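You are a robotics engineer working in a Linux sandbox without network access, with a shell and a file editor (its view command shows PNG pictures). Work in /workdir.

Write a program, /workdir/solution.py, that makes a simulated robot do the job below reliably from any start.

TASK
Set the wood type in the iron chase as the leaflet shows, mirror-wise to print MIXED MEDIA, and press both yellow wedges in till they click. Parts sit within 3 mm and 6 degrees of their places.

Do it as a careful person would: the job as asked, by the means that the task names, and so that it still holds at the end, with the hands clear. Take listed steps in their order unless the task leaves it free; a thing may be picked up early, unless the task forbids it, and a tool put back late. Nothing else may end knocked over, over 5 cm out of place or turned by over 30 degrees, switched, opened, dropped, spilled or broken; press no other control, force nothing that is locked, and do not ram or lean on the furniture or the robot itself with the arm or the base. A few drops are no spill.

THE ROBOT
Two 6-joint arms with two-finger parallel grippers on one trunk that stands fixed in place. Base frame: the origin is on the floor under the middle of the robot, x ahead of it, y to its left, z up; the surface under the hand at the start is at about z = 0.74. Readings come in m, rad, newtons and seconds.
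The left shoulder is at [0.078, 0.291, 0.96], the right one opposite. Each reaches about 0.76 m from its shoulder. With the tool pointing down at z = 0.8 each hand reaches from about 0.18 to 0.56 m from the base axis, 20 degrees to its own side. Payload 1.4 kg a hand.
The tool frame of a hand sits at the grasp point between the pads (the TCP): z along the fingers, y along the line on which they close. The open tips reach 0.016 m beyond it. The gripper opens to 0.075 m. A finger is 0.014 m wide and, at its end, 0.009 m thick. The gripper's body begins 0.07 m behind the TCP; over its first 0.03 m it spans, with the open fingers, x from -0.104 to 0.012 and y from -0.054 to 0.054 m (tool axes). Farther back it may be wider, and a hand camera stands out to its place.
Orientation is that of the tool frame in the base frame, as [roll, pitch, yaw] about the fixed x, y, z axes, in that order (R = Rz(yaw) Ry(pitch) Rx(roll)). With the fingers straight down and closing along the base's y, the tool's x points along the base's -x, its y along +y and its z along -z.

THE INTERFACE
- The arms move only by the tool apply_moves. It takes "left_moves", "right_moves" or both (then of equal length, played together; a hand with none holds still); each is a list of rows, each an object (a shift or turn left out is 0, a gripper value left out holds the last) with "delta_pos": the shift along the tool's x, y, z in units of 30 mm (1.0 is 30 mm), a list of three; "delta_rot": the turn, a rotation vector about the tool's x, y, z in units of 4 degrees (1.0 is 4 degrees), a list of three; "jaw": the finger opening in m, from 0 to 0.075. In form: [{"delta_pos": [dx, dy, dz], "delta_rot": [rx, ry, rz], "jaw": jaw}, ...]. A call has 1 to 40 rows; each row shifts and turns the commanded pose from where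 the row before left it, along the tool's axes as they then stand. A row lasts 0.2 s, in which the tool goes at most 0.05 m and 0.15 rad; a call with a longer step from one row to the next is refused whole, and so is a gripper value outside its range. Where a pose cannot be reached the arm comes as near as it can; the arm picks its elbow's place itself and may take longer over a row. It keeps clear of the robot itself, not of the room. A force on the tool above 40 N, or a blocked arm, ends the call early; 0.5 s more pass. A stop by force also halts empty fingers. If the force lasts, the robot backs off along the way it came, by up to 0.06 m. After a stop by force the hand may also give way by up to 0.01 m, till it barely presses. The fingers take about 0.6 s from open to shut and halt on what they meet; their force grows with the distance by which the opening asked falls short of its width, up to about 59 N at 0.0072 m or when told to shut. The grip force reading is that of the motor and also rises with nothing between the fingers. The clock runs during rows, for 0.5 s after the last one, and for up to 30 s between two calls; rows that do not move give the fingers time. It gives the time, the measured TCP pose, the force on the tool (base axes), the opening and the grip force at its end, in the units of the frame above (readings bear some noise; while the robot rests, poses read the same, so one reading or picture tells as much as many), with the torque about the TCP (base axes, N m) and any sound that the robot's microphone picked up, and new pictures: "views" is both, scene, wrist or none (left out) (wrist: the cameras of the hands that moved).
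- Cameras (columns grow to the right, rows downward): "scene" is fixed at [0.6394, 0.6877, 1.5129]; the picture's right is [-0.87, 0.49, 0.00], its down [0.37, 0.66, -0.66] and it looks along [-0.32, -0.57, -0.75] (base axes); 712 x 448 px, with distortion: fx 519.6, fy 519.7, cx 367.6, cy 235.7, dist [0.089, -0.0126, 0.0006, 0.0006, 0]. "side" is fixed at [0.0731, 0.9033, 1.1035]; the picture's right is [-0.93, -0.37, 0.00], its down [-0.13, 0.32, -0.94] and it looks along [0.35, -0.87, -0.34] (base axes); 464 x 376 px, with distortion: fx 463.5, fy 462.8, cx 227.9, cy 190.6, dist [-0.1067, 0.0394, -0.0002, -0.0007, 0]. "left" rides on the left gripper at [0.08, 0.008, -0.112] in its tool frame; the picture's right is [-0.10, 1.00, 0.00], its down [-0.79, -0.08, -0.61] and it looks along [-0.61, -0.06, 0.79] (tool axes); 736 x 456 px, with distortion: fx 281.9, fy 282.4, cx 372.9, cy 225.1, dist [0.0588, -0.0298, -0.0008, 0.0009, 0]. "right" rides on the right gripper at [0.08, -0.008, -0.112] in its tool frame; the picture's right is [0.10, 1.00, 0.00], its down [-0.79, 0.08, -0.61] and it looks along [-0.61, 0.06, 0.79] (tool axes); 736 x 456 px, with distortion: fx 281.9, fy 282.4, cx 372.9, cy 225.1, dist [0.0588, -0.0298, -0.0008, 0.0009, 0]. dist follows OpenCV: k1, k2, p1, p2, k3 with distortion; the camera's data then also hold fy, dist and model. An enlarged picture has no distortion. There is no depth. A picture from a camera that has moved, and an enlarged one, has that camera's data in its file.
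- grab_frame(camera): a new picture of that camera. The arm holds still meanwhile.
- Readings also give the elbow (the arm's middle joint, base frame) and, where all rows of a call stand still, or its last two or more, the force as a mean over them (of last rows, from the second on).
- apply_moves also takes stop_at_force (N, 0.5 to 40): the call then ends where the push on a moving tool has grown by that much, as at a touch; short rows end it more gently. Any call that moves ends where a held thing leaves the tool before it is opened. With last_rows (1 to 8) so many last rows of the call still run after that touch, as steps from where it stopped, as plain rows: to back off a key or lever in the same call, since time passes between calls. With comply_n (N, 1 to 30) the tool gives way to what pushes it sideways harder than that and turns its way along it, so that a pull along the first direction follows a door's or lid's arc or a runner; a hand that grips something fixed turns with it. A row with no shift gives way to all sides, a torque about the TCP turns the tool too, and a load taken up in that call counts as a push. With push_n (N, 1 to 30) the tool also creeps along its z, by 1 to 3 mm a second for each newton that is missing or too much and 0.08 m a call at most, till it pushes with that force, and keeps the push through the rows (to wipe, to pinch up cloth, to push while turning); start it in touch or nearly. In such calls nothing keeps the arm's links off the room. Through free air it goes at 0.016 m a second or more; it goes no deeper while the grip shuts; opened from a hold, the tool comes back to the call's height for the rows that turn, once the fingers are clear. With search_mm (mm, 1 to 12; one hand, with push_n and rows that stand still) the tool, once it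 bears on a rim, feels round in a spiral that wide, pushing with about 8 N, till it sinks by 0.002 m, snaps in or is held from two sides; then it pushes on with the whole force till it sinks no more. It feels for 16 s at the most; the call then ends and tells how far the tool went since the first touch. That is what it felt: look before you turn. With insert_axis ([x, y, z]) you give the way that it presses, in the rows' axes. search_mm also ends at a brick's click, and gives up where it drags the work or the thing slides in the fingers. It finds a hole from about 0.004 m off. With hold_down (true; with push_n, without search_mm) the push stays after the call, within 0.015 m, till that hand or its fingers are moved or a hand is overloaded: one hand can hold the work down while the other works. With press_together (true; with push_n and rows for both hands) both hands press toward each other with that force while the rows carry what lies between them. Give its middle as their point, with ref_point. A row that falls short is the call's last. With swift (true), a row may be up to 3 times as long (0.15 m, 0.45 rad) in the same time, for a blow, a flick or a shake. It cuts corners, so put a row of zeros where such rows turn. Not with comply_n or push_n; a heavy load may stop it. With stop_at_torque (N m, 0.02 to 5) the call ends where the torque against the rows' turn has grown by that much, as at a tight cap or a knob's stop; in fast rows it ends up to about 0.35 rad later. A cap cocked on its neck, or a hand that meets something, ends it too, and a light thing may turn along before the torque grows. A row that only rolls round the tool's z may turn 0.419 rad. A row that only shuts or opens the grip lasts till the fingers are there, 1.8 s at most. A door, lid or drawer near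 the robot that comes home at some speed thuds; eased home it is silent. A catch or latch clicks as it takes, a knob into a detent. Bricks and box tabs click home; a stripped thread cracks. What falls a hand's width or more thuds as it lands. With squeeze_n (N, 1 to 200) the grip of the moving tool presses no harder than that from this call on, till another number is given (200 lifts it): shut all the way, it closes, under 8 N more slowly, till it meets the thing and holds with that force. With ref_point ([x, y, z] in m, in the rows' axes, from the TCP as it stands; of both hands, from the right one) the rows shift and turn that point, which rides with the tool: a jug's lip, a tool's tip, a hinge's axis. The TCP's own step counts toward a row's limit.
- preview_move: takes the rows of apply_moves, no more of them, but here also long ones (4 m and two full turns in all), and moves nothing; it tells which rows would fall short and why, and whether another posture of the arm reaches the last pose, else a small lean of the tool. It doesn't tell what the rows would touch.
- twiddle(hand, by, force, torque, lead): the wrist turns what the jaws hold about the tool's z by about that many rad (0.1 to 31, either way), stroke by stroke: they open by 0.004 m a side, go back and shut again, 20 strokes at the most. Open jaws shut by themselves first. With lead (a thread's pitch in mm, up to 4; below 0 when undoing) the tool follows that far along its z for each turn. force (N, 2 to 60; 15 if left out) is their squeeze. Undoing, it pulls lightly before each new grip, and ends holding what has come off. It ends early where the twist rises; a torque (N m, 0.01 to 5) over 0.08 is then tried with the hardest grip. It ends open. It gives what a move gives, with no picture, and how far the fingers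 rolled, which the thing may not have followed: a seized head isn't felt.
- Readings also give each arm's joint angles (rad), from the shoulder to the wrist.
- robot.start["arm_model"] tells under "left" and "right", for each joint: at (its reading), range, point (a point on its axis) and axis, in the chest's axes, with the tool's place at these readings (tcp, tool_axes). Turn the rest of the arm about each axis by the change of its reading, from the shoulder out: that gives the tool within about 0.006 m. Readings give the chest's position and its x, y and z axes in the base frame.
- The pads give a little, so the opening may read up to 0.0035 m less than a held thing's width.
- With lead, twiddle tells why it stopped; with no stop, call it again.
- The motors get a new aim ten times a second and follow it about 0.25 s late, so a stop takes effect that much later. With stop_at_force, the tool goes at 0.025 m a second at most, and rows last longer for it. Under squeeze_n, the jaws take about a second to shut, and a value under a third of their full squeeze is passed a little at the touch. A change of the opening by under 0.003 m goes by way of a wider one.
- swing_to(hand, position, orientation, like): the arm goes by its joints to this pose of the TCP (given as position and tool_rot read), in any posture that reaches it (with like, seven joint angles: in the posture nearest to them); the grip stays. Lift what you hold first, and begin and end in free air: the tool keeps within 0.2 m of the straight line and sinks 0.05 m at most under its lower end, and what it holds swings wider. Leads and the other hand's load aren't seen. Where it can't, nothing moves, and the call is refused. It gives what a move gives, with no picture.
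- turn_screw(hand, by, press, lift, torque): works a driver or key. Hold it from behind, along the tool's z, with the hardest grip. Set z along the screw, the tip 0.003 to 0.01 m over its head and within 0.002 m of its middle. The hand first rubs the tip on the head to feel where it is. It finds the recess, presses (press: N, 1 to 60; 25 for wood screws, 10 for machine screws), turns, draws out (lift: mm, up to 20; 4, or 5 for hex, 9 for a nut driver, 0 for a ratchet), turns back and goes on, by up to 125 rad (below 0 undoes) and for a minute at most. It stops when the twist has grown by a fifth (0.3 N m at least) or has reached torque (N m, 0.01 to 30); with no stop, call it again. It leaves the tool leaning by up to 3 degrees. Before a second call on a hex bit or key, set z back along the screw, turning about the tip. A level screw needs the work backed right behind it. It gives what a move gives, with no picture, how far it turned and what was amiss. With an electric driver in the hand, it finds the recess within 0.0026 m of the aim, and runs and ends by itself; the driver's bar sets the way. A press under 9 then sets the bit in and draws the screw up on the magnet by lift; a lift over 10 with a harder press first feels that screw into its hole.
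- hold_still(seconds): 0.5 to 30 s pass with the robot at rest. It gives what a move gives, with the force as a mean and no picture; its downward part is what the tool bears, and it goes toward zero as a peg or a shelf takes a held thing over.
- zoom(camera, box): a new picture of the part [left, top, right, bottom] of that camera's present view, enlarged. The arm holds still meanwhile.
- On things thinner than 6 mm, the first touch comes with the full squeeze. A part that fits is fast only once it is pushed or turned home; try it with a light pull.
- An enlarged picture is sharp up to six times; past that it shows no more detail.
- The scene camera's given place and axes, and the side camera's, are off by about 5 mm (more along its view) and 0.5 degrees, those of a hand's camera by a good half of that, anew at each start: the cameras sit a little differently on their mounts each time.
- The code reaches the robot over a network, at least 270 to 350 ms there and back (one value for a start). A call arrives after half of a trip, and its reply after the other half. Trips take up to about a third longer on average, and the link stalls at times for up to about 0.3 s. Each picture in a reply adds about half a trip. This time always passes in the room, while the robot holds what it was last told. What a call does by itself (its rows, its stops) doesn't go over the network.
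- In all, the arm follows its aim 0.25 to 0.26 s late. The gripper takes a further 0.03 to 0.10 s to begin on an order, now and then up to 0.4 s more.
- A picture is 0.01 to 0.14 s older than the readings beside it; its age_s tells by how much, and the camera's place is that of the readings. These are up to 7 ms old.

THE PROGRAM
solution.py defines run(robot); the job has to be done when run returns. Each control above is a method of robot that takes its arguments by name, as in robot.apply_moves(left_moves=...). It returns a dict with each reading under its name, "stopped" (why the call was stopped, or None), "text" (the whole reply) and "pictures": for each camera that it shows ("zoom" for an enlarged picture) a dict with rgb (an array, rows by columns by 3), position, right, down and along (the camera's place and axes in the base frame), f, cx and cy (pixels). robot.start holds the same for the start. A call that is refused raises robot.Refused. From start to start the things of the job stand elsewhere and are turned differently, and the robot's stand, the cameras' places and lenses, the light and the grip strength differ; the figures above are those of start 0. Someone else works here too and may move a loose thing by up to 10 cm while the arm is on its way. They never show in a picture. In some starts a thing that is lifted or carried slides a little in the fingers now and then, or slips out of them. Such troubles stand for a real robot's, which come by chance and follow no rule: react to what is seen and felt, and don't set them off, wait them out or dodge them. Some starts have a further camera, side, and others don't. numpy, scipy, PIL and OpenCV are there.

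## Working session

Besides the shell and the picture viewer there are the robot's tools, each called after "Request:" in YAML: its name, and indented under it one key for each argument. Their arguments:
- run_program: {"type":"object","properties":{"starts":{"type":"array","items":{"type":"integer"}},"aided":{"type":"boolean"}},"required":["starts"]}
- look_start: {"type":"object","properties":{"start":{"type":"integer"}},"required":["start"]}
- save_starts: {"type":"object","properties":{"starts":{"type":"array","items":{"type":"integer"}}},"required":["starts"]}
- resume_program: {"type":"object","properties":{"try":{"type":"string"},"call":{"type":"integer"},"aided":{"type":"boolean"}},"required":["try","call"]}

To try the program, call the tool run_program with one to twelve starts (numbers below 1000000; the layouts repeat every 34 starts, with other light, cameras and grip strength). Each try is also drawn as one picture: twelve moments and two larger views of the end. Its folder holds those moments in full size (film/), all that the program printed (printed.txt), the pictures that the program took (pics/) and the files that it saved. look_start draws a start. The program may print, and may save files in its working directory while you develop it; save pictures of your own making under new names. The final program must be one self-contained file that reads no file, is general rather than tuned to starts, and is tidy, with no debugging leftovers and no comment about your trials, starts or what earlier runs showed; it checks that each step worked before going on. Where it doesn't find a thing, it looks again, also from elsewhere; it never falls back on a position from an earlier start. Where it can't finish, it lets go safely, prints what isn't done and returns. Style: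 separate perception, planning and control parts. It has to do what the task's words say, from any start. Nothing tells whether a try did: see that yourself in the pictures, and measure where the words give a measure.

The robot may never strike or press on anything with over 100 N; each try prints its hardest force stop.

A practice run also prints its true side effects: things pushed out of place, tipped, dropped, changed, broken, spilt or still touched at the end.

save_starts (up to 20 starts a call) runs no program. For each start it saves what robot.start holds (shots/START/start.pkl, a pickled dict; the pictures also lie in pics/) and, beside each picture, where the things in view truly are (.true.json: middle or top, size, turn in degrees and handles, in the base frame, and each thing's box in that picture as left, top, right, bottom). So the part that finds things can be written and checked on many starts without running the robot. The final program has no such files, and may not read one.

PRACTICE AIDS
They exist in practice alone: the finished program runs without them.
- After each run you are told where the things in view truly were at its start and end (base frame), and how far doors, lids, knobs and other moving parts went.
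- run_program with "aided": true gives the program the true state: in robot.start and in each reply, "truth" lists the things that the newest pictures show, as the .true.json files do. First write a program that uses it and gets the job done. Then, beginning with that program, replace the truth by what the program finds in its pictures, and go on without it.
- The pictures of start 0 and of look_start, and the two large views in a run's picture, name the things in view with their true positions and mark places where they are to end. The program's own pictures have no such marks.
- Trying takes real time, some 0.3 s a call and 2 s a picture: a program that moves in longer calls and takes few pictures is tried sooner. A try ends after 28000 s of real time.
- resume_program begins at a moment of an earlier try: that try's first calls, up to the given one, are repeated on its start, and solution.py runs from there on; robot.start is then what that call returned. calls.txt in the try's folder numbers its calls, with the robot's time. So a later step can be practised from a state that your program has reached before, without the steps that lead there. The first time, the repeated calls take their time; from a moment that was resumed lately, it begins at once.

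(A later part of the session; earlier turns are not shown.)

```bash
cd /workdir; cat src/e_world.py src/f_kinematics.py src/g_calibration.py
```

```text
# ======================================================================================
# Perception: the table and what lies on it
# ======================================================================================

EVERYWHERE = np.ones(MAP_SHAPE, bool)
LEAFLET_SLOPE, SURE = 58 * DEG, 0.72


def share_of_views(views, test):
    """For each cell of the map, the share of the views showing it in which its colour passes the test."""
    passed = sum((test(*np.moveaxis(colours, -1, 0)) & seen).astype(float) for colours, seen in views)
    return passed / np.maximum(sum(seen.astype(float) for _, seen in views), 1)


class Table:
    """The mat, with its x axis toward the leaflet, and the leaflet's leaning stand as a box."""

    def __init__(self, pictures):
        views = [overhead(picture, MAT_TOP) for picture in pictures]
        self.green = share_of_views(views, lambda r, g, b: (g > 1.1 * r + 3) & (g > b))
        mask = cv2.morphologyEx((self.green > 0.4).astype(np.uint8), cv2.MORPH_OPEN, np.ones((5, 5)))
        _, labels, stats, _ = cv2.connectedComponentsWithStats(cv2.dilate(mask, np.ones((15, 15))))
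        cells = MAP_POINTS[(labels == 1 + stats[1:, cv2.CC_STAT_AREA].argmax()) & (mask > 0)]
        middle, size, angle = cv2.minAreaRect(cells.astype(np.float32))
        self.mat = shift(*middle, MAT_TOP) @ turn(Z, wrap(angle * DEG, np.pi / 2))
        self.half = np.sort(size) / 2
        ahead, aside = np.moveaxis((MAP_POINTS - middle) @ self.mat[:2, :2], -1, 0)
        white = share_of_views(views, lambda r, g, b: (b > 0.76 * r) & (r > 130) & (g < 1.1 * r)) > 0.4
        white = cv2.morphologyEx(white.astype(np.uint8), cv2.MORPH_OPEN, np.ones((5, 5))) > 0
        white &= (np.abs(ahead - self.half[0] - 0.04) < 0.06) & (np.abs(aside) < self.half[1])
        foot, left, right = self.half[0], self.half[1], -self.half[1]
        if white.sum() > 200:
            foot = np.percentile(ahead[white], 2)
            right, left = np.percentile(aside[white & (ahead < foot + 0.03)], (0.5, 99.5)) + (-0.02, 0.02)
        self.stand = (self.mat @ shift(foot) @ turn(Y, -LEAFLET_SLOPE),
                      np.array([-0.02, right, -0.3]), np.array([0.34, left, 0]))
        behind = (ahead > foot + 5 * MM) & (aside > right - 0.06) & (aside < left + 0.06)
        self.region = (np.abs(ahead) < self.half[0] + 0.11) & (np.abs(aside) < self.half[1] + 0.11) & ~behind

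    def inset(self, points):
        """How far points lie inside the mat's edge."""
        return (self.half - np.abs(apply(inverse(self.mat), points)[..., :2])).min(-1)


@dataclass(eq=False)
class Part:
    """A part, where it was last seen and how well, the place that it has taken, and grips that failed on it."""
    kind: Kind
    frame: np.ndarray
    quality: float = 0.0
    place: Place = None
    failed_grips: list = field(default_factory=list)

    def middle(self):
        return apply(self.frame, self.kind.size * (0, 0, 0.5))

    def box(self, margin=0.0):
        return self.kind.box(self.frame, margin)

    def stance(self):
        """The frame under the part that is turned as the part is, but for quarter turns that bring z up."""
        up = np.abs(self.frame[2, :3]).argmax()
        z_axis = np.eye(3)[up] * np.sign(self.frame[2, up])
        y_axis = X if up == 1 else Y
        way = pose(matrix=np.c_[np.cross(y_axis, z_axis), y_axis, z_axis])
        size = np.abs(way[:3, :3]).T @ self.kind.size
        return shift(z=self.kind.size[2] / 2) @ way @ shift(z=-size[2] / 2), size

    def has_fallen(self):
        return self.stance()[0][2, 2] < 0.5


def view_quality(picture, point):
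    """Pixels to a millimetre on a level face at the point, in the direction where they are fewest."""
    return picture.detail(point) * max(unit(picture.camera[:3, 3] - point)[2], 0)


class World:
    """All that is known about the things on the table."""

    def __init__(self, table, chase):
        self.table, self.chase, self.parts = table, chase, []

    # ---- what is where ----

    def missing(self):
        return NEEDED - Counter(part.kind for part in self.parts)

    def holder(self, place):
        return next((part for part in self.parts if part.place is place), None)

    def loose(self):
        return [part for part in self.parts if part.place is None]

    def forget(self, part):
        self.parts = [other for other in self.parts if other is not part]

    def beside_chase(self, point):
        """How far a point is from the chase, seen from above; negative over it."""
        return (np.abs(apply(inverse(self.chase), point)[:2]) - CHASE.size[:2] / 2).max()

    def inside(self):
        return [part for part in self.parts if self.beside_chase(part.middle()) < 0]

    def floors(self, point):
        """The heights at which a part near the point may rest."""
        if self.beside_chase(point) > 10 * MM:
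            return [MAT_TOP - MM]
        return self.chase[2, 3] + np.array([BED_FLOOR, CHASE.size[2], 28 * MM])

    def offset(self, part, place):
        return inverse(self.chase @ place.frame) @ part.frame

    def is_seated(self, part, place, highest=6 * MM):
        """Whether a part is down in the chase, so near the place that its neighbours will push it home."""
        off = self.offset(part, place)
        underside = apply(off, np.c_[rectangle(*part.kind.size[:2]), np.zeros(4)])
        return (part.kind is place.kind and underside[:, 2].max() < highest + (part.kind is WEDGE) * 2 * MM
                and -9 * MM < off[0, 3] < 5 * MM and abs(off[1, 3]) < (30 if part.kind is BAR else 6) * MM
                and off[2, 2] > 0.9 and abs(wrap(heading(off), part.kind.period)) < 9 * DEG)

    def neighbour(self, place, step):
        """The part that is set one place before (-1) or after (1) this one in its row, or None."""
        row = [None] + [other for other in PLACES if other.row == place.row] + [None]
        beside = row[row.index(place) + step]
        return beside and self.holder(beside)

    def lag(self, place):
        """By how much the row before a place falls short of being closed up."""
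        before = self.neighbour(place, -1)
        return max(-self.offset(before, before.place)[0, 3], 0.0) if before else 0.0

    def bar_gap(self, bar):
        """The widest gap between the bar and where it lies when it bears on a closed-up far row."""
        return -apply(self.offset(bar, bar.place), [(-0.09, 0, 0), (0.09, 0, 0)])[:, 1].min()

    def blockers(self, but=None):
        """Boxes that may hide edges from a camera."""
        walls = [(frame, low + 0.7 * MM, high - 0.7 * MM) for frame, low, high in chase_boxes(self.chase)[1:]]
        return walls + [part.box(-0.7 * MM) for part in self.parts if part is not but]

    def obstacles(self, but=None):
        """Boxes that the hand has to keep clear of; set type counts as deeper, so that no finger rubs along it."""
        return chase_boxes(self.chase) + [
            part.box(np.array([0, 3 * MM, 0]) if part.place and part.kind is not BAR else 0.0)
            for part in self.parts if part is not but]

    # ---- learning from pictures ----

    def fit_chase(self, picture, held=None, radius=12 * MM):
        into, inside = inverse(self.chase), [part for part in self.inside() if part is not held]
        outline = CHASE.outline.carrying([part.kind.box(into @ part.frame, 0.5 * MM) for part in inside])
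        blockers = [part.box(0.5 * MM) for part in self.parts if part not in inside]
        fit = refit_long(picture, outline, self.chase, radius, stiffness(5, 1.2), blockers)
        if fit.score < SURE:
            guess = find_chase(picture, self.table.region).frame
            fit = max(fit, refit_long(picture, outline, guess, radius, stiffness(5, 1.2), blockers),
                      key=lambda fit: fit.score)
        return fit

    def track_chase(self, picture, held=None):
        """Corrects the chase's pose, and with it that of the parts inside; False if it is not seen."""
        fit = self.fit_chase(picture, held)
        change = to_twist(inverse(self.chase) @ fit.frame)
        near = np.linalg.norm(change[:3]) < 10 * MM and np.linalg.norm(change[3:]) < 3 * DEG
        if fit.score < (0.6 if near else SURE) or fit.share < (0.15 if near else 0.3):
            return False
        for part in self.inside():
            if part is not held:
                part.frame = fit.frame @ inverse(self.chase) @ part.frame
        self.chase = fit.frame
        return True

    def measure(self, picture, part):
        """Fits a part afresh near its known pose."""
        blockers = self.blockers(part)
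        if part.kind is BAR:
            belief = stiffness((6, 4, 2), (0.7, 1.5, 3)) if part.place else stiffness((12, 6, 4), (3, 2, 4))
            return refit_long(picture, BAR.outline, part.frame, (5 if part.place else 14) * MM, belief, blockers)
        if part.place:
            fit = refit(picture, part.kind, part.frame, 6 * MM, stiffness(3, 3), blockers)
            if fit.score > SURE:
                return fit
        fit = refit(picture, part.kind, part.frame, 16 * MM, stiffness(6, 4), blockers, swing=6 * DEG)
        return try_leaning(picture, part.kind, fit, blockers) if 0.4 < fit.score < 0.8 else fit

    def review(self, picture, parts):
        """Measures those of the parts that are in view and lists the ones seen.

        A loose part that is missed is forgotten at once, a set one when it is missed again.
        """
        seen = []
        for part in list(parts):
            quality = view_quality(picture, part.middle())
            share = visible_edges(picture, part.kind.outline, part.frame, self.blockers(part)).share
            if quality < min(0.8 * part.quality, 0.9) or share < 0.35:
                continue
            fit = self.measure(picture, part)
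            if fit.score > 0.62 and fit.share > 0.3:
                if quality > 0.7 * part.quality or distance(fit.frame, part.frame) > 8 * MM:
                    part.frame, part.quality = fit.frame, quality
                seen.append(part)
            elif quality > 0.7 and share > 0.6:
                if not part.place or not part.quality:
                    self.forget(part)
                part.quality = 0.0
        return seen

    def review_type(self, picture):
        """Settles, by a picture in which the chase has been tracked, which parts are in their places."""
        for part in self.review(picture, self.inside()[::-1]):
            part.place = next((place for place in PLACES
                               if self.is_seated(part, place) and self.holder(place) in (None, part)), None)
        for place in PLACES:
            if place.kind in self.missing() and not self.holder(place):
                part = Part(place.kind, self.chase @ place.frame, place=place)
                fit = self.measure(picture, part)
                if self.is_seated(Part(place.kind, fit.frame), place) and self.admit(picture, place.kind, fit, 0.35):
                    self.parts[-1].place = place

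    def observe(self, picture):
        """Takes in all that a picture from close by shows."""
        if visible_edges(picture, CHASE.outline, self.chase).share > 0.2 and self.track_chase(picture):
            self.review_type(picture)
        inside = self.inside()
        self.review(picture, [part for part in self.parts if part not in inside])
        self.scan(picture)

    def recognise(self, picture, part):
        """Tries all kinds and turns on a loose part; False if it has turned out to be of another kind."""
        if part.kind is BAR or part.place:
            return True
        known, blockers, point = self.measure(picture, part), self.blockers(part), part.middle() + 10 * MM * Z
        options = [identify(picture, point, SMALL_KINDS, self.floors(point), blockers)]
        if part.has_fallen() and part.kind is not WEDGE:
            options.append((part.kind, identify_fallen(picture, point, part.kind, self.floors(point), blockers)))
        kind, fit = max(options, key=lambda option: evidence(picture, *option))
        better = evidence(picture, kind, fit) > evidence(picture, part.kind, known) + 0.02
        if better and fit.score > SURE and fit.share > 0.5:
            if kind is not part.kind:
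                self.forget(part)
                self.admit(picture, kind, fit)
                return False
            part.frame = nearest_alike(kind, fit.frame, part.frame)
        return True

    def scan(self, picture):
        """Looks for the missing parts wherever the picture shows something that is not yet known."""
        if BAR in self.missing():
            self.admit(picture, BAR, find_bar(picture, self.table.region, self.blockers()))
        for point in lumps(picture, self.table.region):
            wanted = [kind for kind in self.missing() if kind is not BAR]
            if wanted and self.is_new(point) and view_quality(picture, point) > 0.45:
                self.admit(picture, *identify(picture, point, wanted, self.floors(point), self.blockers()))

    def scan_fallen(self, picture):
        """Looks likewise for missing blocks that have fallen over."""
        for point in lumps(picture, self.table.region):
            wanted = [kind for kind in self.missing() if kind not in (BAR, WEDGE)]
            if wanted and self.is_new(point) and view_quality(picture, point) > 1.0:
                fits = [identify_fallen(picture, point, kind, self.floors(point), self.blockers()) for kind in wanted]
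                self.admit(picture, *max(zip(wanted, fits), key=lambda entry: entry[1].score))

    def is_new(self, point):
        return all(box_distance(part.box(), point - 10 * MM * Z) > 8 * MM for part in self.loose())

    def admit(self, picture, kind, fit, least_share=0.55):
        """Adds a well-fitted part if there is room for it; says whether it did."""
        if fit.score < SURE or fit.share < least_share:
            return False
        part = Part(kind, fit.frame, view_quality(picture, fit.frame[:3, 3]))
        free = all(box_distance(other.box(), part.middle()) > 0 for other in self.parts)
        if free:
            self.parts.append(part)
        return free


# ======================================================================================
# Planning: the arm's kinematics
# ======================================================================================

SHOULDER_AXIS, SHOULDER_OUT, SHOULDER_HEIGHT = (0.06, 0.30), 0.02, 0.96
UPPER_ARM, FOREARM, FOREARM_BEND = 0.264, np.hypot(0.245, 0.06), np.arctan2(0.06, 0.245)
WRIST_LINK, WRIST_TO_TOOL = 0.074, np.array([0.044, 0.0, 0.1663])
PITCH_LIMIT, ROLL_LIMIT = 1.515, 2.04
JOINT_DOUBT = np.array([1.0, 1.5, 1.5, 2.0, 2.0, 2.0]) * DEG
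DOWN = np.diag([-1.0, 1.0, -1.0, 1.0])


@dataclass(eq=False)
class Linkage:
    """An arm as the planner sees it; offsets lead from the joints' readings to their true angles."""
    side: str
    offsets: np.ndarray


def shoulder(side):
    return np.array([SHOULDER_AXIS[0], SIDES[side] * SHOULDER_AXIS[1], SHOULDER_HEIGHT])


def forward(side, joints):
    """Tool pose for the joints: swivel, shoulder, elbow, and the wrist's pitch, yaw and roll."""
    swivel, upper, elbow, pitch, yaw, roll = joints
    lower, tilt = upper + elbow - FOREARM_BEND, upper + elbow + pitch - np.pi
    out = SHOULDER_OUT + UPPER_ARM * np.sin(upper) + FOREARM * np.sin(lower) - WRIST_LINK * np.sin(tilt)
    up = UPPER_ARM * np.cos(upper) + FOREARM * np.cos(lower) - WRIST_LINK * np.cos(tilt)
    return (pose(shoulder(side)) @ turn(Z, swivel) @ shift(out, 0, up) @ turn(Y, tilt) @ turn(X, yaw)
            @ turn(Z, roll) @ DOWN @ pose(WRIST_TO_TOOL))


def solve(side, tools):
    """Joints for one tool pose or a stack of them, and by how much the arm could stretch further."""
    axes = tools[..., :3, :3]
    wrist = tools[..., :3, 3] - axes @ WRIST_TO_TOOL - shoulder(side)
    swivel = np.arctan2(wrist[..., 1], wrist[..., 0])
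    cos, sin = np.cos(swivel)[..., None], np.sin(swivel)[..., None]
    outward = cos * axes[..., 0, :] + sin * axes[..., 1, :]
    sideways = cos * axes[..., 1, :] - sin * axes[..., 0, :]
    tilt = np.arctan2(-outward[..., 2], -axes[..., 2, 2])
    yaw = np.arcsin(np.clip(sideways[..., 2], -1, 1))
    roll = np.arctan2(-sideways[..., 0], sideways[..., 1])
    out = np.hypot(wrist[..., 0], wrist[..., 1]) - SHOULDER_OUT + WRIST_LINK * np.sin(tilt)
    up = wrist[..., 2] + WRIST_LINK * np.cos(tilt)
    span = np.hypot(out, up)
    bend = np.arccos(np.clip((span ** 2 - UPPER_ARM ** 2 - FOREARM ** 2) / (2 * UPPER_ARM * FOREARM), -1, 1))
    upper = np.arctan2(out, up) - np.arctan2(FOREARM * np.sin(bend), UPPER_ARM + FOREARM * np.cos(bend))
    elbow = bend + FOREARM_BEND
    joints = np.stack([swivel, upper, elbow, tilt + np.pi - upper - elbow, yaw, roll], -1)
    return joints, UPPER_ARM + FOREARM - span


def jacobian(side, joints):
    """Shift and turn of the tool, in the base's axes, for each joint."""
    tool, columns = forward(side, joints), []
    for nudge in np.eye(6) * 1e-5:
        columns.append(difference(forward(side, joints + nudge), tool) / 1e-5)
    return np.array(columns).T


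def difference(frame, other):
    """Shift and turn, in the base's axes, that lead from the other pose to this one."""
    return np.r_[frame[:3, 3] - other[:3, 3], rotation_vector(frame[:3, :3] @ other[:3, :3].T)]


def displaced(frame, change):
    return pose(frame[:3, 3] + change[:3], rotation(change[3:]) @ frame[:3, :3])


def upright(x, y, z, yaw=0.0, pitch=0.0):
    """The tool pointing down with the camera toward -x, then pitched toward +x and turned by yaw."""
    return shift(x, y, z) @ turn(Z, yaw) @ turn(Y, -pitch) @ DOWN


def between(side, start, end, pace):
    """Poses that lead evenly by the joints from start to end, with the height changing evenly too."""
    first, last = solve(side, start)[0], solve(side, end)[0]
    sweep = jacobian(side, (first + last) / 2) @ (last - first)
    count = int(np.ceil(max(np.linalg.norm(sweep[:3]) / pace, np.linalg.norm(sweep[3:]) / min(0.11, 7 * pace), 1)))
    tools = []
    for part in np.arange(1, count + 1) / count:
        tools.append(forward(side, first + part * (last - first)))
        tools[-1][2, 3] = start[2, 3] + part * (end[2, 3] - start[2, 3])
    return tools


# ======================================================================================
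# Perception: what the joints' readings are off by
# ======================================================================================

@dataclass
class Sighting:
    """The chase as a hand's camera saw it: the joints' readings, and the chase in the tool's frame."""
    side: str
    joints: np.ndarray
    chase: np.ndarray
    covariance: np.ndarray


def calibrate(sightings):
    """Offsets of each arm's joints, and the chase's pose, with which all sightings agree on a level chase."""
    first = forward(sightings[0].side, sightings[0].joints) @ sightings[0].chase
    slack = np.linalg.inv(stiffness(2.0, 0.3))
    scales = [np.linalg.inv(np.linalg.cholesky(0.1 * seen.covariance + slack)) for seen in sightings]

    def unpack(values):
        return dict(zip(SIDES, values[:12].reshape(2, 6))), shift(*values[12:15]) @ turn(Z, values[15])

    def errors(values):
        offsets, frame = unpack(values)
        misses = [scale @ to_twist(inverse(forward(seen.side, seen.joints + offsets[seen.side]) @ seen.chase) @ frame)
                  for seen, scale in zip(sightings, scales)]
        return np.concatenate(misses + [values[:12] / np.tile(JOINT_DOUBT, 2), [(values[14] - MAT_TOP) / (1.5 * MM)]])

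    return unpack(least_squares(errors, np.r_[np.zeros(12), first[:3, 3], heading(first)],
                                loss="soft_l1", f_scale=2.5, x_scale=0.01).x)
```

```bash
cd /workdir; cat src/g_planning.py src/h_arm.py
```

```text
# ======================================================================================
# Planning: the room around the hand
# ======================================================================================

PLATFORM = (np.eye(4), np.array([-0.3, -0.45, 0.5]), np.array([0.166, 0.45, 0.862]))
HOVER, CARRY = 42 * MM, 46 * MM
PITCHES = np.arange(-35, 46, 5) * DEG


def clearance(tools, points, boxes):
    """For each tool pose, the least distance between points that ride on the tool and the boxes."""
    least = np.full(len(tools), 0.05)
    placed = points @ tools[:, :3, :3].transpose(0, 2, 1) + tools[:, None, :3, 3]
    extent = np.linalg.norm(points, axis=1).max()
    for box in boxes:
        near = box_distance(box, tools[:, :3, 3]) < extent + 0.02
        if near.any():
            least[near] = np.minimum(least[near], box_distance(box, placed[near]).min(1))
    return least


def shortfall(margin, ample):
    """A cost that is nil with an ample margin, one with none left, and endless below that."""
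    return np.where(margin < 0, np.inf, np.maximum(1 - margin / ample, 0) ** 2)


def reach_strain(arm, tools, slack=0.0):
    """What it costs to come this near to the limits of the joints; slack (0 to 1) uses up the reserves."""
    joints, stretch = solve(arm.side, tools)
    readings, reserve = np.abs(joints - arm.offsets), 1 - slack
    return (shortfall(stretch - 4 * MM - reserve * 6 * MM, 25 * MM)
            + shortfall(PITCH_LIMIT - readings[:, 3] - (1 + 2 * reserve) * DEG, 6 * DEG)
            + shortfall(ROLL_LIMIT - readings[:, 5] - (1.5 + 3 * reserve) * DEG, 8 * DEG))


def strain(arm, tools, gap, world, boxes, slack=0.0):
    """The cost of each tool pose, for its reach and for the room around the hand."""
    cost = reach_strain(arm, tools, slack)
    within, points = np.isfinite(cost), hand_points(gap)
    tools, fingers, body = tools[within], points[:-FAR_POINTS], points[-FAR_POINTS:]
    lowest = (tools[:, 2, :3] @ body.T).min(1) + tools[:, 2, 3] - MAT_TOP
    cost[within] += (shortfall(clearance(tools, points, [PLATFORM]) - (1 - 2 * slack) * 4 * MM, 15 * MM)
                     + shortfall(clearance(tools, points, [world.table.stand]) - (1 - slack) * 5 * MM, 25 * MM)
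                     + shortfall(lowest - 10 * MM, 15 * MM)
                     + shortfall(clearance(tools, body, boxes) - (1 - slack) * 3 * MM, 15 * MM)
                     + shortfall(clearance(tools, fingers, boxes) + slack * 2 * MM, 5 * MM))
    return cost


def drawn_back(arm, tool, back, height):
    return pose(unit(np.r_[shoulder(arm.side)[:2] - tool[:2, 3], 0]) * back + Z * height) @ tool


def route(arm, start, end, points, world, boxes):
    """Poses that lead to the end so that the points, which ride on the tool, keep clear of everything."""
    def cost(way):
        tools = np.array([tool for a, b in zip([start] + way, way) for tool in between(arm.side, a, b, 0.02)])
        lowest = (tools[:, 2, :3] @ points.T).min(1) + tools[:, 2, 3] - MAT_TOP
        room = np.array([clearance(tools, points, [world.table.stand]) / (30 * MM), (lowest - 20 * MM) / (18 * MM),
                         clearance(tools, points, [PLATFORM]) / (15 * MM), clearance(tools, points, boxes) / (14 * MM)])
        return (np.maximum(1 - room, 0) ** 4).sum() * 20 + 0.1 * len(tools)

    ways = [[end]]
    for back, height in ((0, 0.03), (0.04, 0.02), (0.08, 0.05), (0, 0.08), (0.15, 0.1)):
        vias = np.array([drawn_back(arm, tool, back, height) for tool in (start, end)])
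        vias = list(vias[np.isfinite(reach_strain(arm, vias, 1.0))])
        ways += [[via, end] for via in vias] + [vias + [end]]
    return min(ways, key=cost)


def easiest(arms, options, cost_of):
    """The arm and the option that cost least, or None if none is possible."""
    costs = np.array([cost_of(arm) for arm in arms])
    row, number = np.unravel_index(costs.argmin(), costs.shape)
    return (arms[row], options[number]) if np.isfinite(costs.min()) else None


def plan_poke(world, arms, points, boxes, yaws=(0, 90, 180, 270)):
    """An arm, and its tool's pose over the origin, with which the shut fingertips reach points of the chase."""
    ways = list(itertools.product(np.array(yaws) * DEG, PITCHES))
    options = np.array([upright(0, 0, 0, yaw, pitch) @ pose(-FINGERTIP) for yaw, pitch in ways])
    tools = [world.chase @ pose(point) @ options for point in points]
    drawback = np.array([(pitch / (25 * DEG)) ** 2 for _, pitch in ways])
    return easiest(arms, options, lambda arm: drawback + reach_strain(arm, raised(tools[0], HOVER), 0.5)
                   + sum(strain(arm, tool, 0, world, boxes, 0.5) for tool in tools))


def viewpoint(world, arms, point, yaw):
    """An arm and a tool pose for a good look at a point of the table, if possible from this direction."""
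    ways = np.array(list(itertools.product(np.arange(-80, 81, 20) * DEG, np.arange(0, 31, 10) * DEG, (0.017, 0.06))))
    options = np.array([upright(*point, MAT_TOP, way, pitch) @ shift(back, 0, -0.135) for way, pitch, back in ways])
    drawback = np.abs(ways - (yaw, 0, 0)) @ (1, 1.5, 8)
    return easiest(arms, options, lambda arm: drawback + strain(arm, options, WIDEST, world, [], -1.0)
                   - SIDES[arm.side] * point[1])


def lookouts(table, first):
    """Points from whose views the whole table is seen, starting at the first one and going on to the nearest."""
    left = [apply(table.mat, (x, y, 0))[:2] for x in (-0.1, 0.09) for y in (-0.4, -0.2, 0, 0.2, 0.4)]
    points = [np.array(first)]
    while left:
        points.append(left.pop(int(np.argmin([np.linalg.norm(point - points[-1]) for point in left]))))
    return points


# ======================================================================================
# Planning: grips, and ways into the chase
# ======================================================================================

@dataclass
class Grip:
    """A tool pose in a part's frame, the width it grips, the opening it comes with, and its drawback."""
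    tool: np.ndarray
    width: float
    opening: float
    cost: float = 0.0

    def suits_chase(self):
        """Whether the fingers come from above, on the part's front and back and near its middle."""
        return abs(self.tool[1, 1]) > 0.98 and self.tool[2, 2] < -0.6 and abs(apply(self.tool, FINGERTIP)[0]) < 20 * MM


def grips_on(part, slants=(0,)):
    """Fingertip grips from above on a part as it lies; a slant leans the hand toward one of its fingers."""
    (stance, size), grips = part.stance(), []
    styles = [(0, 8, 4.5), (0, 6, 4.5)] + [(slant * DEG, 6 if slant else 8, 8) for slant in slants]
    for quarter in range(4):
        length, width = size[:2] if quarter % 2 == 0 else size[1::-1]
        offsets = (0, 14, -14, 40, -40, 70, -70) if length > 0.1 else (0, 4, -4)
        for pitch, offset, (slant, depth, room) in itertools.product(PITCHES, offsets, styles if width < 0.05 else []):
            sunk = (depth - 3 * abs(np.sin(pitch))) * MM + abs(np.sin(slant)) * width / 2
            tool = (stance @ turn(Z, quarter * np.pi / 2) @ shift(offset * MM, 0, size[2] - sunk) @ turn(X, slant)
                    @ upright(0, 0, 0, 0, pitch) @ pose(-FINGERTIP))
            drawback = ((pitch / (32 * DEG)) ** 2 + abs(slant) / (8 * DEG) + abs(offset) / (length / MM) * 2
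                        + (16 - room - depth) / 9 + sum(mismatch(tool, old) < 20 * MM for old in part.failed_grips))
            grips.append(Grip(tool, width, width + 2 * room * MM, drawback))
    return grips


def grip_costs(arm, frames, grips, world, boxes, slack=0.0):
    """The cost of taking (or leaving) a part with each grip (rows) at each of the poses (columns)."""
    costs = np.zeros((len(grips), len(frames)))
    for opening in {grip.opening for grip in grips}:
        rows = [number for number, grip in enumerate(grips) if grip.opening == opening]
        tools = (frames[None] @ np.array([grips[row].tool for row in rows])[:, None]).reshape(-1, 4, 4)
        cost = strain(arm, tools, opening, world, boxes, slack) + reach_strain(arm, raised(tools, CARRY), slack) / 2
        costs[rows] = cost.reshape(len(rows), -1)
    return costs


def taking_costs(arm, part, grips, world, slack):
    costs = grip_costs(arm, part.frame[None], grips, world, world.obstacles(part), slack)[:, 0]
    return costs + [grip.cost for grip in grips]


def way_in(world, place):
    """Poses of a part in the chase's frame: above its place, entered, and then feeling its way home.

    The part goes in a little off the corner, with the edge that leads held low where its lane is
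    tight, slides up against wall and neighbour, levels out and settles on the floor.  A wedge
    first closes its row up from above the rim.
    """
    width, depth, _ = place.kind.size
    level, back = place.frame, -7 - min(world.lag(place) / MM, 8)
    tilted = level @ about((0, depth / 2, 0), turn(X, -10 * DEG))
    if place.kind is BAR:
        level = shift(y=-17 * MM) @ level
        tilted = level @ about((width / 2, 0, 0), turn(Y, 4 * DEG))
        steps = [(-8, 0, 28, tilted), (-8, 0, 3, tilted), (7, 0, 3, tilted), (7, 0, 2, level), (4, 0, -4, level)]
    elif place.kind is WEDGE:
        steps = [(back, -1, 29, level), (back, -1, 15, level), (8, -1, 15, level), (-1, -6, 14, tilted),
                 (-1, -6, 6, tilted), (-1, 5, 5, tilted), (-1, 4, 4, level), (-1, -1, -5, level)]
    elif place.row == "near" or world.holder(BAR_PLACE):
        steps = [(back, -6, 29, tilted), (back, -6, 5, tilted), (back + 1, 5, 5, tilted), (-4, 4, 6, level),
                 (11, -1, 6, level), (11, -2, -4, level)]
    else:
        steps = [(back, -7, 29, level), (back, -7, 6, level), (-2, 3, 6, level), (11, 4, 6, level), (11, 6, -3, level)]
    return [shift(x * MM, y * MM, z * MM) @ frame for x, y, z, frame in steps]


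def setting_costs(arm, place, flip, grips, world, but, slack=0.0):
    """The cost of setting a part in its place with each grip; flip turns it, if it looks the same so."""
    way = world.chase @ np.array(way_in(world, place)) @ flip
    home = raised(way[-1] if place.kind is BAR else world.chase @ place.frame @ flip, 4 * MM)
    costs = np.full(len(grips), np.inf)
    rows = [number for number, grip in enumerate(grips) if grip.suits_chase()]
    if rows:
        tools = np.array([grips[row].tool for row in rows])
        costs[rows] = strain(arm, home @ tools, grips[rows[0]].width + 2 * MM, world, world.obstacles(but), slack)
        for frame in (*way[:-1], raised(way[0], 10 * MM)):
            costs[rows] += reach_strain(arm, frame @ tools, slack) / len(way)
    return costs


def tipped(part, grip):
    """A fallen part's pose over the origin once the hand has pitched it most of a quarter turn nearer
    to upright, so that it drops into that stance; None if this grip cannot do it."""
    lying = inverse(part.stance()[0])
    for axis in np.outer((1, -1), (lying @ grip.tool)[:3, 1]):
        way = turn(axis, 78 * DEG) @ lying
        if way[2, 2] > lying[2, 2] + 0.5 and (way @ grip.tool)[2, 2] < -np.cos(46 * DEG):
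            points = apply(way, part.kind.points())
            return shift(*-points.mean(0)[:2], -points[:, 2].min()) @ way
    return None


# ======================================================================================
# Planning: the next move of a part
# ======================================================================================

@dataclass
class Plan:
    """How one arm moves a part: into its place (with a flip), or else to a spot on the mat."""
    cost: float
    part: Part
    arm: Linkage = None
    grip: Grip = None
    flip: np.ndarray = None
    spot: np.ndarray = None


def free_spots(world, part, clear):
    """Level poses on the mat at which a part, in its present stance, would have this much room around it."""
    xs, ys = (np.arange(-half + 0.04, half - 0.035, 0.035) for half in world.table.half)
    frames = np.array([world.table.mat @ shift(x, y) @ turn(Z, angle * DEG)
                       for x in xs for y in ys for angle in range(0, 360, 20)])
    edge = np.c_[rectangle(*part.stance()[1][:2]), np.full(4, 10 * MM)]
    edge = np.vstack([edge + share * (np.roll(edge, 1, 0) - edge) for share in np.arange(0, 1, 0.25)])
    corners = edge @ frames[:, :3, :3].transpose(0, 2, 1) + frames[:, None, :3, 3]
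    frames = frames[world.table.inset(corners).min(1) > 15 * MM]
    frames = frames[clearance(frames, edge, world.obstacles(part)) > clear]
    return frames[np.linspace(0, len(frames) - 1, min(len(frames), 700)).astype(int)]


def cheapest(grips, costs, count):
    """A few cheap grips that differ from each other in their direction, with their costs."""
    chosen = []
    for number in np.argsort(costs):
        if np.isfinite(costs[number]) and len(chosen) < count and all(
                mismatch(grip.tool, grips[number].tool) > 13 * MM for grip, _ in chosen):
            chosen.append((grips[number], costs[number]))
    return chosen


def detour(world, part, spots):
    return 0.7 * sum(np.linalg.norm(spots[:, :2, 3] - frame[:2, 3], axis=1) for frame in (part.frame, world.chase))


def plan_setting(world, arms, part, place, slack):
    grips, plans = grips_on(part), []
    for arm in arms:
        taking = taking_costs(arm, part, grips, world, slack)
        for flip in flips_of(part.kind):
            costs = taking + setting_costs(arm, place, flip, grips, world, part, slack)
            plans.append(Plan(costs.min(), part, arm, grips[costs.argmin()], flip=flip))
    return min(plans, key=lambda plan: plan.cost)


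def tipping_grips(part):
    return [grip for grip in grips_on(part) if tipped(part, grip) is not None]


def plan_righting(world, arms, part, slack):
    spots, grips, best = free_spots(world, part, 26 * MM), tipping_grips(part), Plan(np.inf, part)
    for arm in arms if grips and len(spots) else []:
        for grip, cost in cheapest(grips, taking_costs(arm, part, grips, world, slack), 2):
            frames = spots @ tipped(part, grip)
            costs = grip_costs(arm, frames, [grip], world, world.obstacles(part))[0] + detour(world, part, frames)
            if cost + costs.min() < best.cost:
                best = Plan(cost + costs.min(), part, arm, grip, spot=frames[costs.argmin()])
    return best


def later_grips(world, arms, part, place, slack):
    """The (arm, grip, cost) choices by which a part could be righted or set from a handy spot."""
    grips = tipping_grips(part) if part.has_fallen() else grips_on(part)
    drawback, choices = np.array([grip.cost for grip in grips]), []
    for arm, flip in itertools.product(arms, flips_of(part.kind)):
        costs = setting_costs(arm, place, flip, grips, world, part, slack) if place else 0.0
        choices += [(arm, grip, cost) for grip, cost in cheapest(grips, costs + drawback, 2)]
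    return choices


def plan_staging(world, arms, part, place, slack):
    """The best way to move a part to a free spot from which one of the arms can go on with it."""
    boxes, best = world.obstacles(part), Plan(np.inf, part)
    spots = free_spots(world, part, (26 - 12 * slack) * MM) @ inverse(part.stance()[0])
    onward = np.full(len(spots), np.inf)
    for arm, grip, cost in later_grips(world, arms, part, place, slack) if len(spots) else []:
        onward = np.minimum(onward, cost + grip_costs(arm, spots, [grip], world, boxes)[0])
    spots, onward = spots[np.isfinite(onward)], onward[np.isfinite(onward)]
    grips = grips_on(part, (0, 10, -10, 20, -20) if slack else (0,))
    for arm in arms if len(spots) else []:
        for grip, cost in cheapest(grips, taking_costs(arm, part, grips, world, slack), 4):
            costs = cost + onward + detour(world, part, spots) + grip_costs(arm, spots, [grip], world, boxes)[0]
            if costs.min() < best.cost:
                best = Plan(costs.min(), part, arm, grip, spot=spots[costs.argmin()])
    return best


def plan_part(world, arms, part, place, slack):
    """The best next move for a part on its way to a place, or, with no place, merely out of the way."""
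    direct = Plan(np.inf, part)
    if part.has_fallen():
        direct, place = plan_righting(world, arms, part, slack), None
    elif place:
        direct = plan_setting(world, arms, part, place, slack)
    if direct.cost < 1.5:
        return direct
    staged = plan_staging(world, arms, part, place, slack)
    staged.cost += 1.2
    return min(direct, staged, key=lambda plan: plan.cost)


def plan_move(world, arms, place):
    """The next move toward filling a place; fallen parts and parts in the way are dealt with first."""
    follower, inside = world.neighbour(place, 1), world.inside()
    urgent = [follower] if follower else [part for part in world.loose() if part in inside or part.has_fallen()]
    for parts in (urgent, [] if follower else [part for part in world.loose() if part.kind is place.kind]):
        for slack in (0.0, 0.5, 1.0):
            plans = [plan_part(world, arms, part, place if part.kind is place.kind else None, slack) for part in parts]
            if any(np.isfinite(plan.cost) for plan in plans):
                return min(plans, key=lambda plan: plan.cost)
    return None


def nearest_spot(world, arm, part, grip):
    """A free spot near a part in the hand at which the arm can leave it, or None."""
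    spots = free_spots(world, part, 12 * MM) @ inverse(part.stance()[0])
    for slack in (0.3, 1.0) if len(spots) else ():
        costs = grip_costs(arm, spots, [grip], world, world.obstacles(part), slack)[0] + 4 * detour(world, part, spots)
        if np.isfinite(costs.min()):
            return spots[costs.argmin()]
    return None


# ======================================================================================
# Control: one arm
# ======================================================================================

FAST, GENTLE = 0.036, 0.005
SHIFT_UNIT, TURN_UNIT, MOST_ROWS = 0.03, 4 * DEG, 40
JOINT_STOPS = np.array([np.inf, np.inf, np.inf, PITCH_LIMIT, np.inf, ROLL_LIMIT])
CLOSE_UP = [140, 0, 600, 285]


class JointPlay:
    """Learns how far each joint trails its aim: a steady sag plus friction against the motion."""

    def __init__(self):
        self.state = np.c_[np.zeros(6), np.array([0.3, 0.8, 0.35, 0.35, 0.42, 0.37]) * DEG]
        self.noise = np.array([0.08, 0.15, 0.22, 0.18, 0.12, 0.1]) * DEG
        self.covariance = np.array([np.diag([0.2, 0.1]) ** 2 * DEG ** 2] * 6)

    def lead(self, motion):
        return self.state[:, 0] + self.state[:, 1] * np.tanh(motion / (0.06 * DEG))

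    def doubt(self, angle):
        self.covariance[:, 0, 0] += angle ** 2

    def learn(self, lag, motion):
        for joint in np.flatnonzero(np.abs(motion) > 0.15 * DEG):
            row = np.array([1.0, np.sign(motion[joint])])
            surprise = lag[joint] - row @ self.state[joint]
            if abs(surprise) > 1.2 * DEG:
                self.covariance[joint, 0, 0] += surprise ** 2
            spread = self.covariance[joint] @ row
            gain = spread / (row @ spread + self.noise[joint] ** 2)
            self.state[joint] += gain * surprise
            self.covariance[joint] -= np.outer(gain, spread)
        self.doubt(0.03 * DEG)


class Arm(Linkage):
    """An arm with its gripper and camera; clicks counts those heard during its calls."""

    def __init__(self, robot, side):
        super().__init__(side, np.zeros(6))
        self.robot, self.clicks = robot, 0
        self.take(robot.start)
        self.play, self.aim = JointPlay(), self.read
        mount = find_mount(robot.start["pictures"][side], side, self.gap)
        self.mount = mount.frame if mount.score > 0.6 else nominal_mount(side)
        self.told_mount = inverse(self.read) @ Picture(robot.start["pictures"][side]).camera

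    def take(self, reply):
        """Takes over the readings of a reply."""
        angles = reply[f"{self.side}_tool_rot"]
        self.read = pose(reply[f"{self.side}_position"], Rotation.from_euler("xyz", angles).as_matrix())
        self.gap = reply[f"{self.side}_finger_gap"]

    def call(self, control, **arguments):
        reply = getattr(self.robot, control)(**arguments)
        self.clicks += any(sound in str(reply.get("heard")) for sound in ("snap", "click"))
        return reply

    def read_joints(self):
        return solve(self.side, self.read)[0]

    def tool(self):
        return forward(self.side, self.read_joints() + self.offsets)

    def look(self, box=CLOSE_UP):
        """A new picture of the hand's camera: the box enlarged, or without one the whole view."""
        if box is None:
            picture = Picture(self.call("grab_frame", camera=self.side)["pictures"][self.side])
        else:
            picture = Picture(self.call("zoom", camera=self.side, box=list(box))["pictures"]["zoom"])
        self.read = picture.camera @ inverse(self.told_mount)
        picture.camera = self.tool() @ self.mount
        picture.hide([apply(self.tool(), hull) for hull in hand_hulls(self.gap)])
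        return picture

    def sighting(self, fit):
        """A list with the sighting of the chase that a good fit in the newest picture stands for, else an empty one."""
        if fit.score < 0.78 or fit.share < 0.45:
            return []
        return [Sighting(self.side, self.read_joints(), inverse(self.tool()) @ fit.frame, fit.covariance)]

    def send(self, aims, jaw=None):
        """Leads the commanded pose through the aims; False if the arm was stopped or held back."""
        rows = []
        for aim in aims:
            twist = to_twist(inverse(self.aim) @ aim)
            count = int(np.ceil(max(np.linalg.norm(twist[:3]) / 0.048, np.linalg.norm(twist[3:]) / 0.145, 1)))
            for left in range(count, 0, -1):
                step = to_twist(inverse(self.aim) @ aim) / left
                self.aim = self.aim @ from_twist(step)
                rows.append({"delta_pos": (step[:3] / SHIFT_UNIT).tolist(),
                             "delta_rot": (step[3:] / TURN_UNIT).tolist()})
        if jaw is not None:
            rows[0]["jaw"] = float(np.clip(jaw, 0, WIDEST))
        for first in range(0, len(rows), MOST_ROWS):
            reply = self.call("apply_moves", **{f"{self.side}_moves": rows[first:first + MOST_ROWS]})
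            self.take(reply)
            if reply["stopped"] or "out of reach" in reply["text"] or "would meet" in reply["text"]:
                self.aim = self.read
                self.play.doubt(DEG)
                return False
        return True

    def aim_for(self, joints, motion):
        return forward(self.side, np.clip(joints + self.play.lead(motion), -JOINT_STOPS, JOINT_STOPS))

    def follow(self, tools, pace=FAST, touching=False, jaw=None):
        """Moves the tool through the poses, each joint led by as much as it is known to trail."""
        start = joints = self.read_joints()
        aims = []
        for tool in tools:
            steps = between(self.side, forward(self.side, joints + self.offsets), tool, pace)
            for number, step in enumerate(solve(self.side, np.array(steps))[0] - self.offsets):
                motion = (step - joints) * len(steps)
                aims += [self.aim_for(angles, motion) for angles in ([step] if number else [joints, step])]
                joints = step
        done = self.send(aims, jaw)
        moved = np.abs(self.read_joints() - start)
        self.play.doubt(0.15 * DEG * min(1, moved.max() / 0.3))
        if done and not touching:
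            self.play.learn(solve(self.side, self.aim)[0] - self.read_joints(), motion * (moved > 0.12 * DEG))
        return done

    def settle(self, tool, within, tries=3, pace=2 * GENTLE):
        """Moves to a pose in free air until the readings agree with it; False if they do not."""
        for _ in range(tries):
            self.follow([tool], pace)
            if self.miss(tool) < within:
                return True
        return False

    def miss(self, tool):
        return mismatch(self.tool(), tool)

    def set_jaw(self, jaw):
        """Opens or shuts the fingers, with the arm resting where it is."""
        self.send([self.aim_for(self.read_joints(), np.zeros(6))] * 3, jaw)
        return self.gap
```

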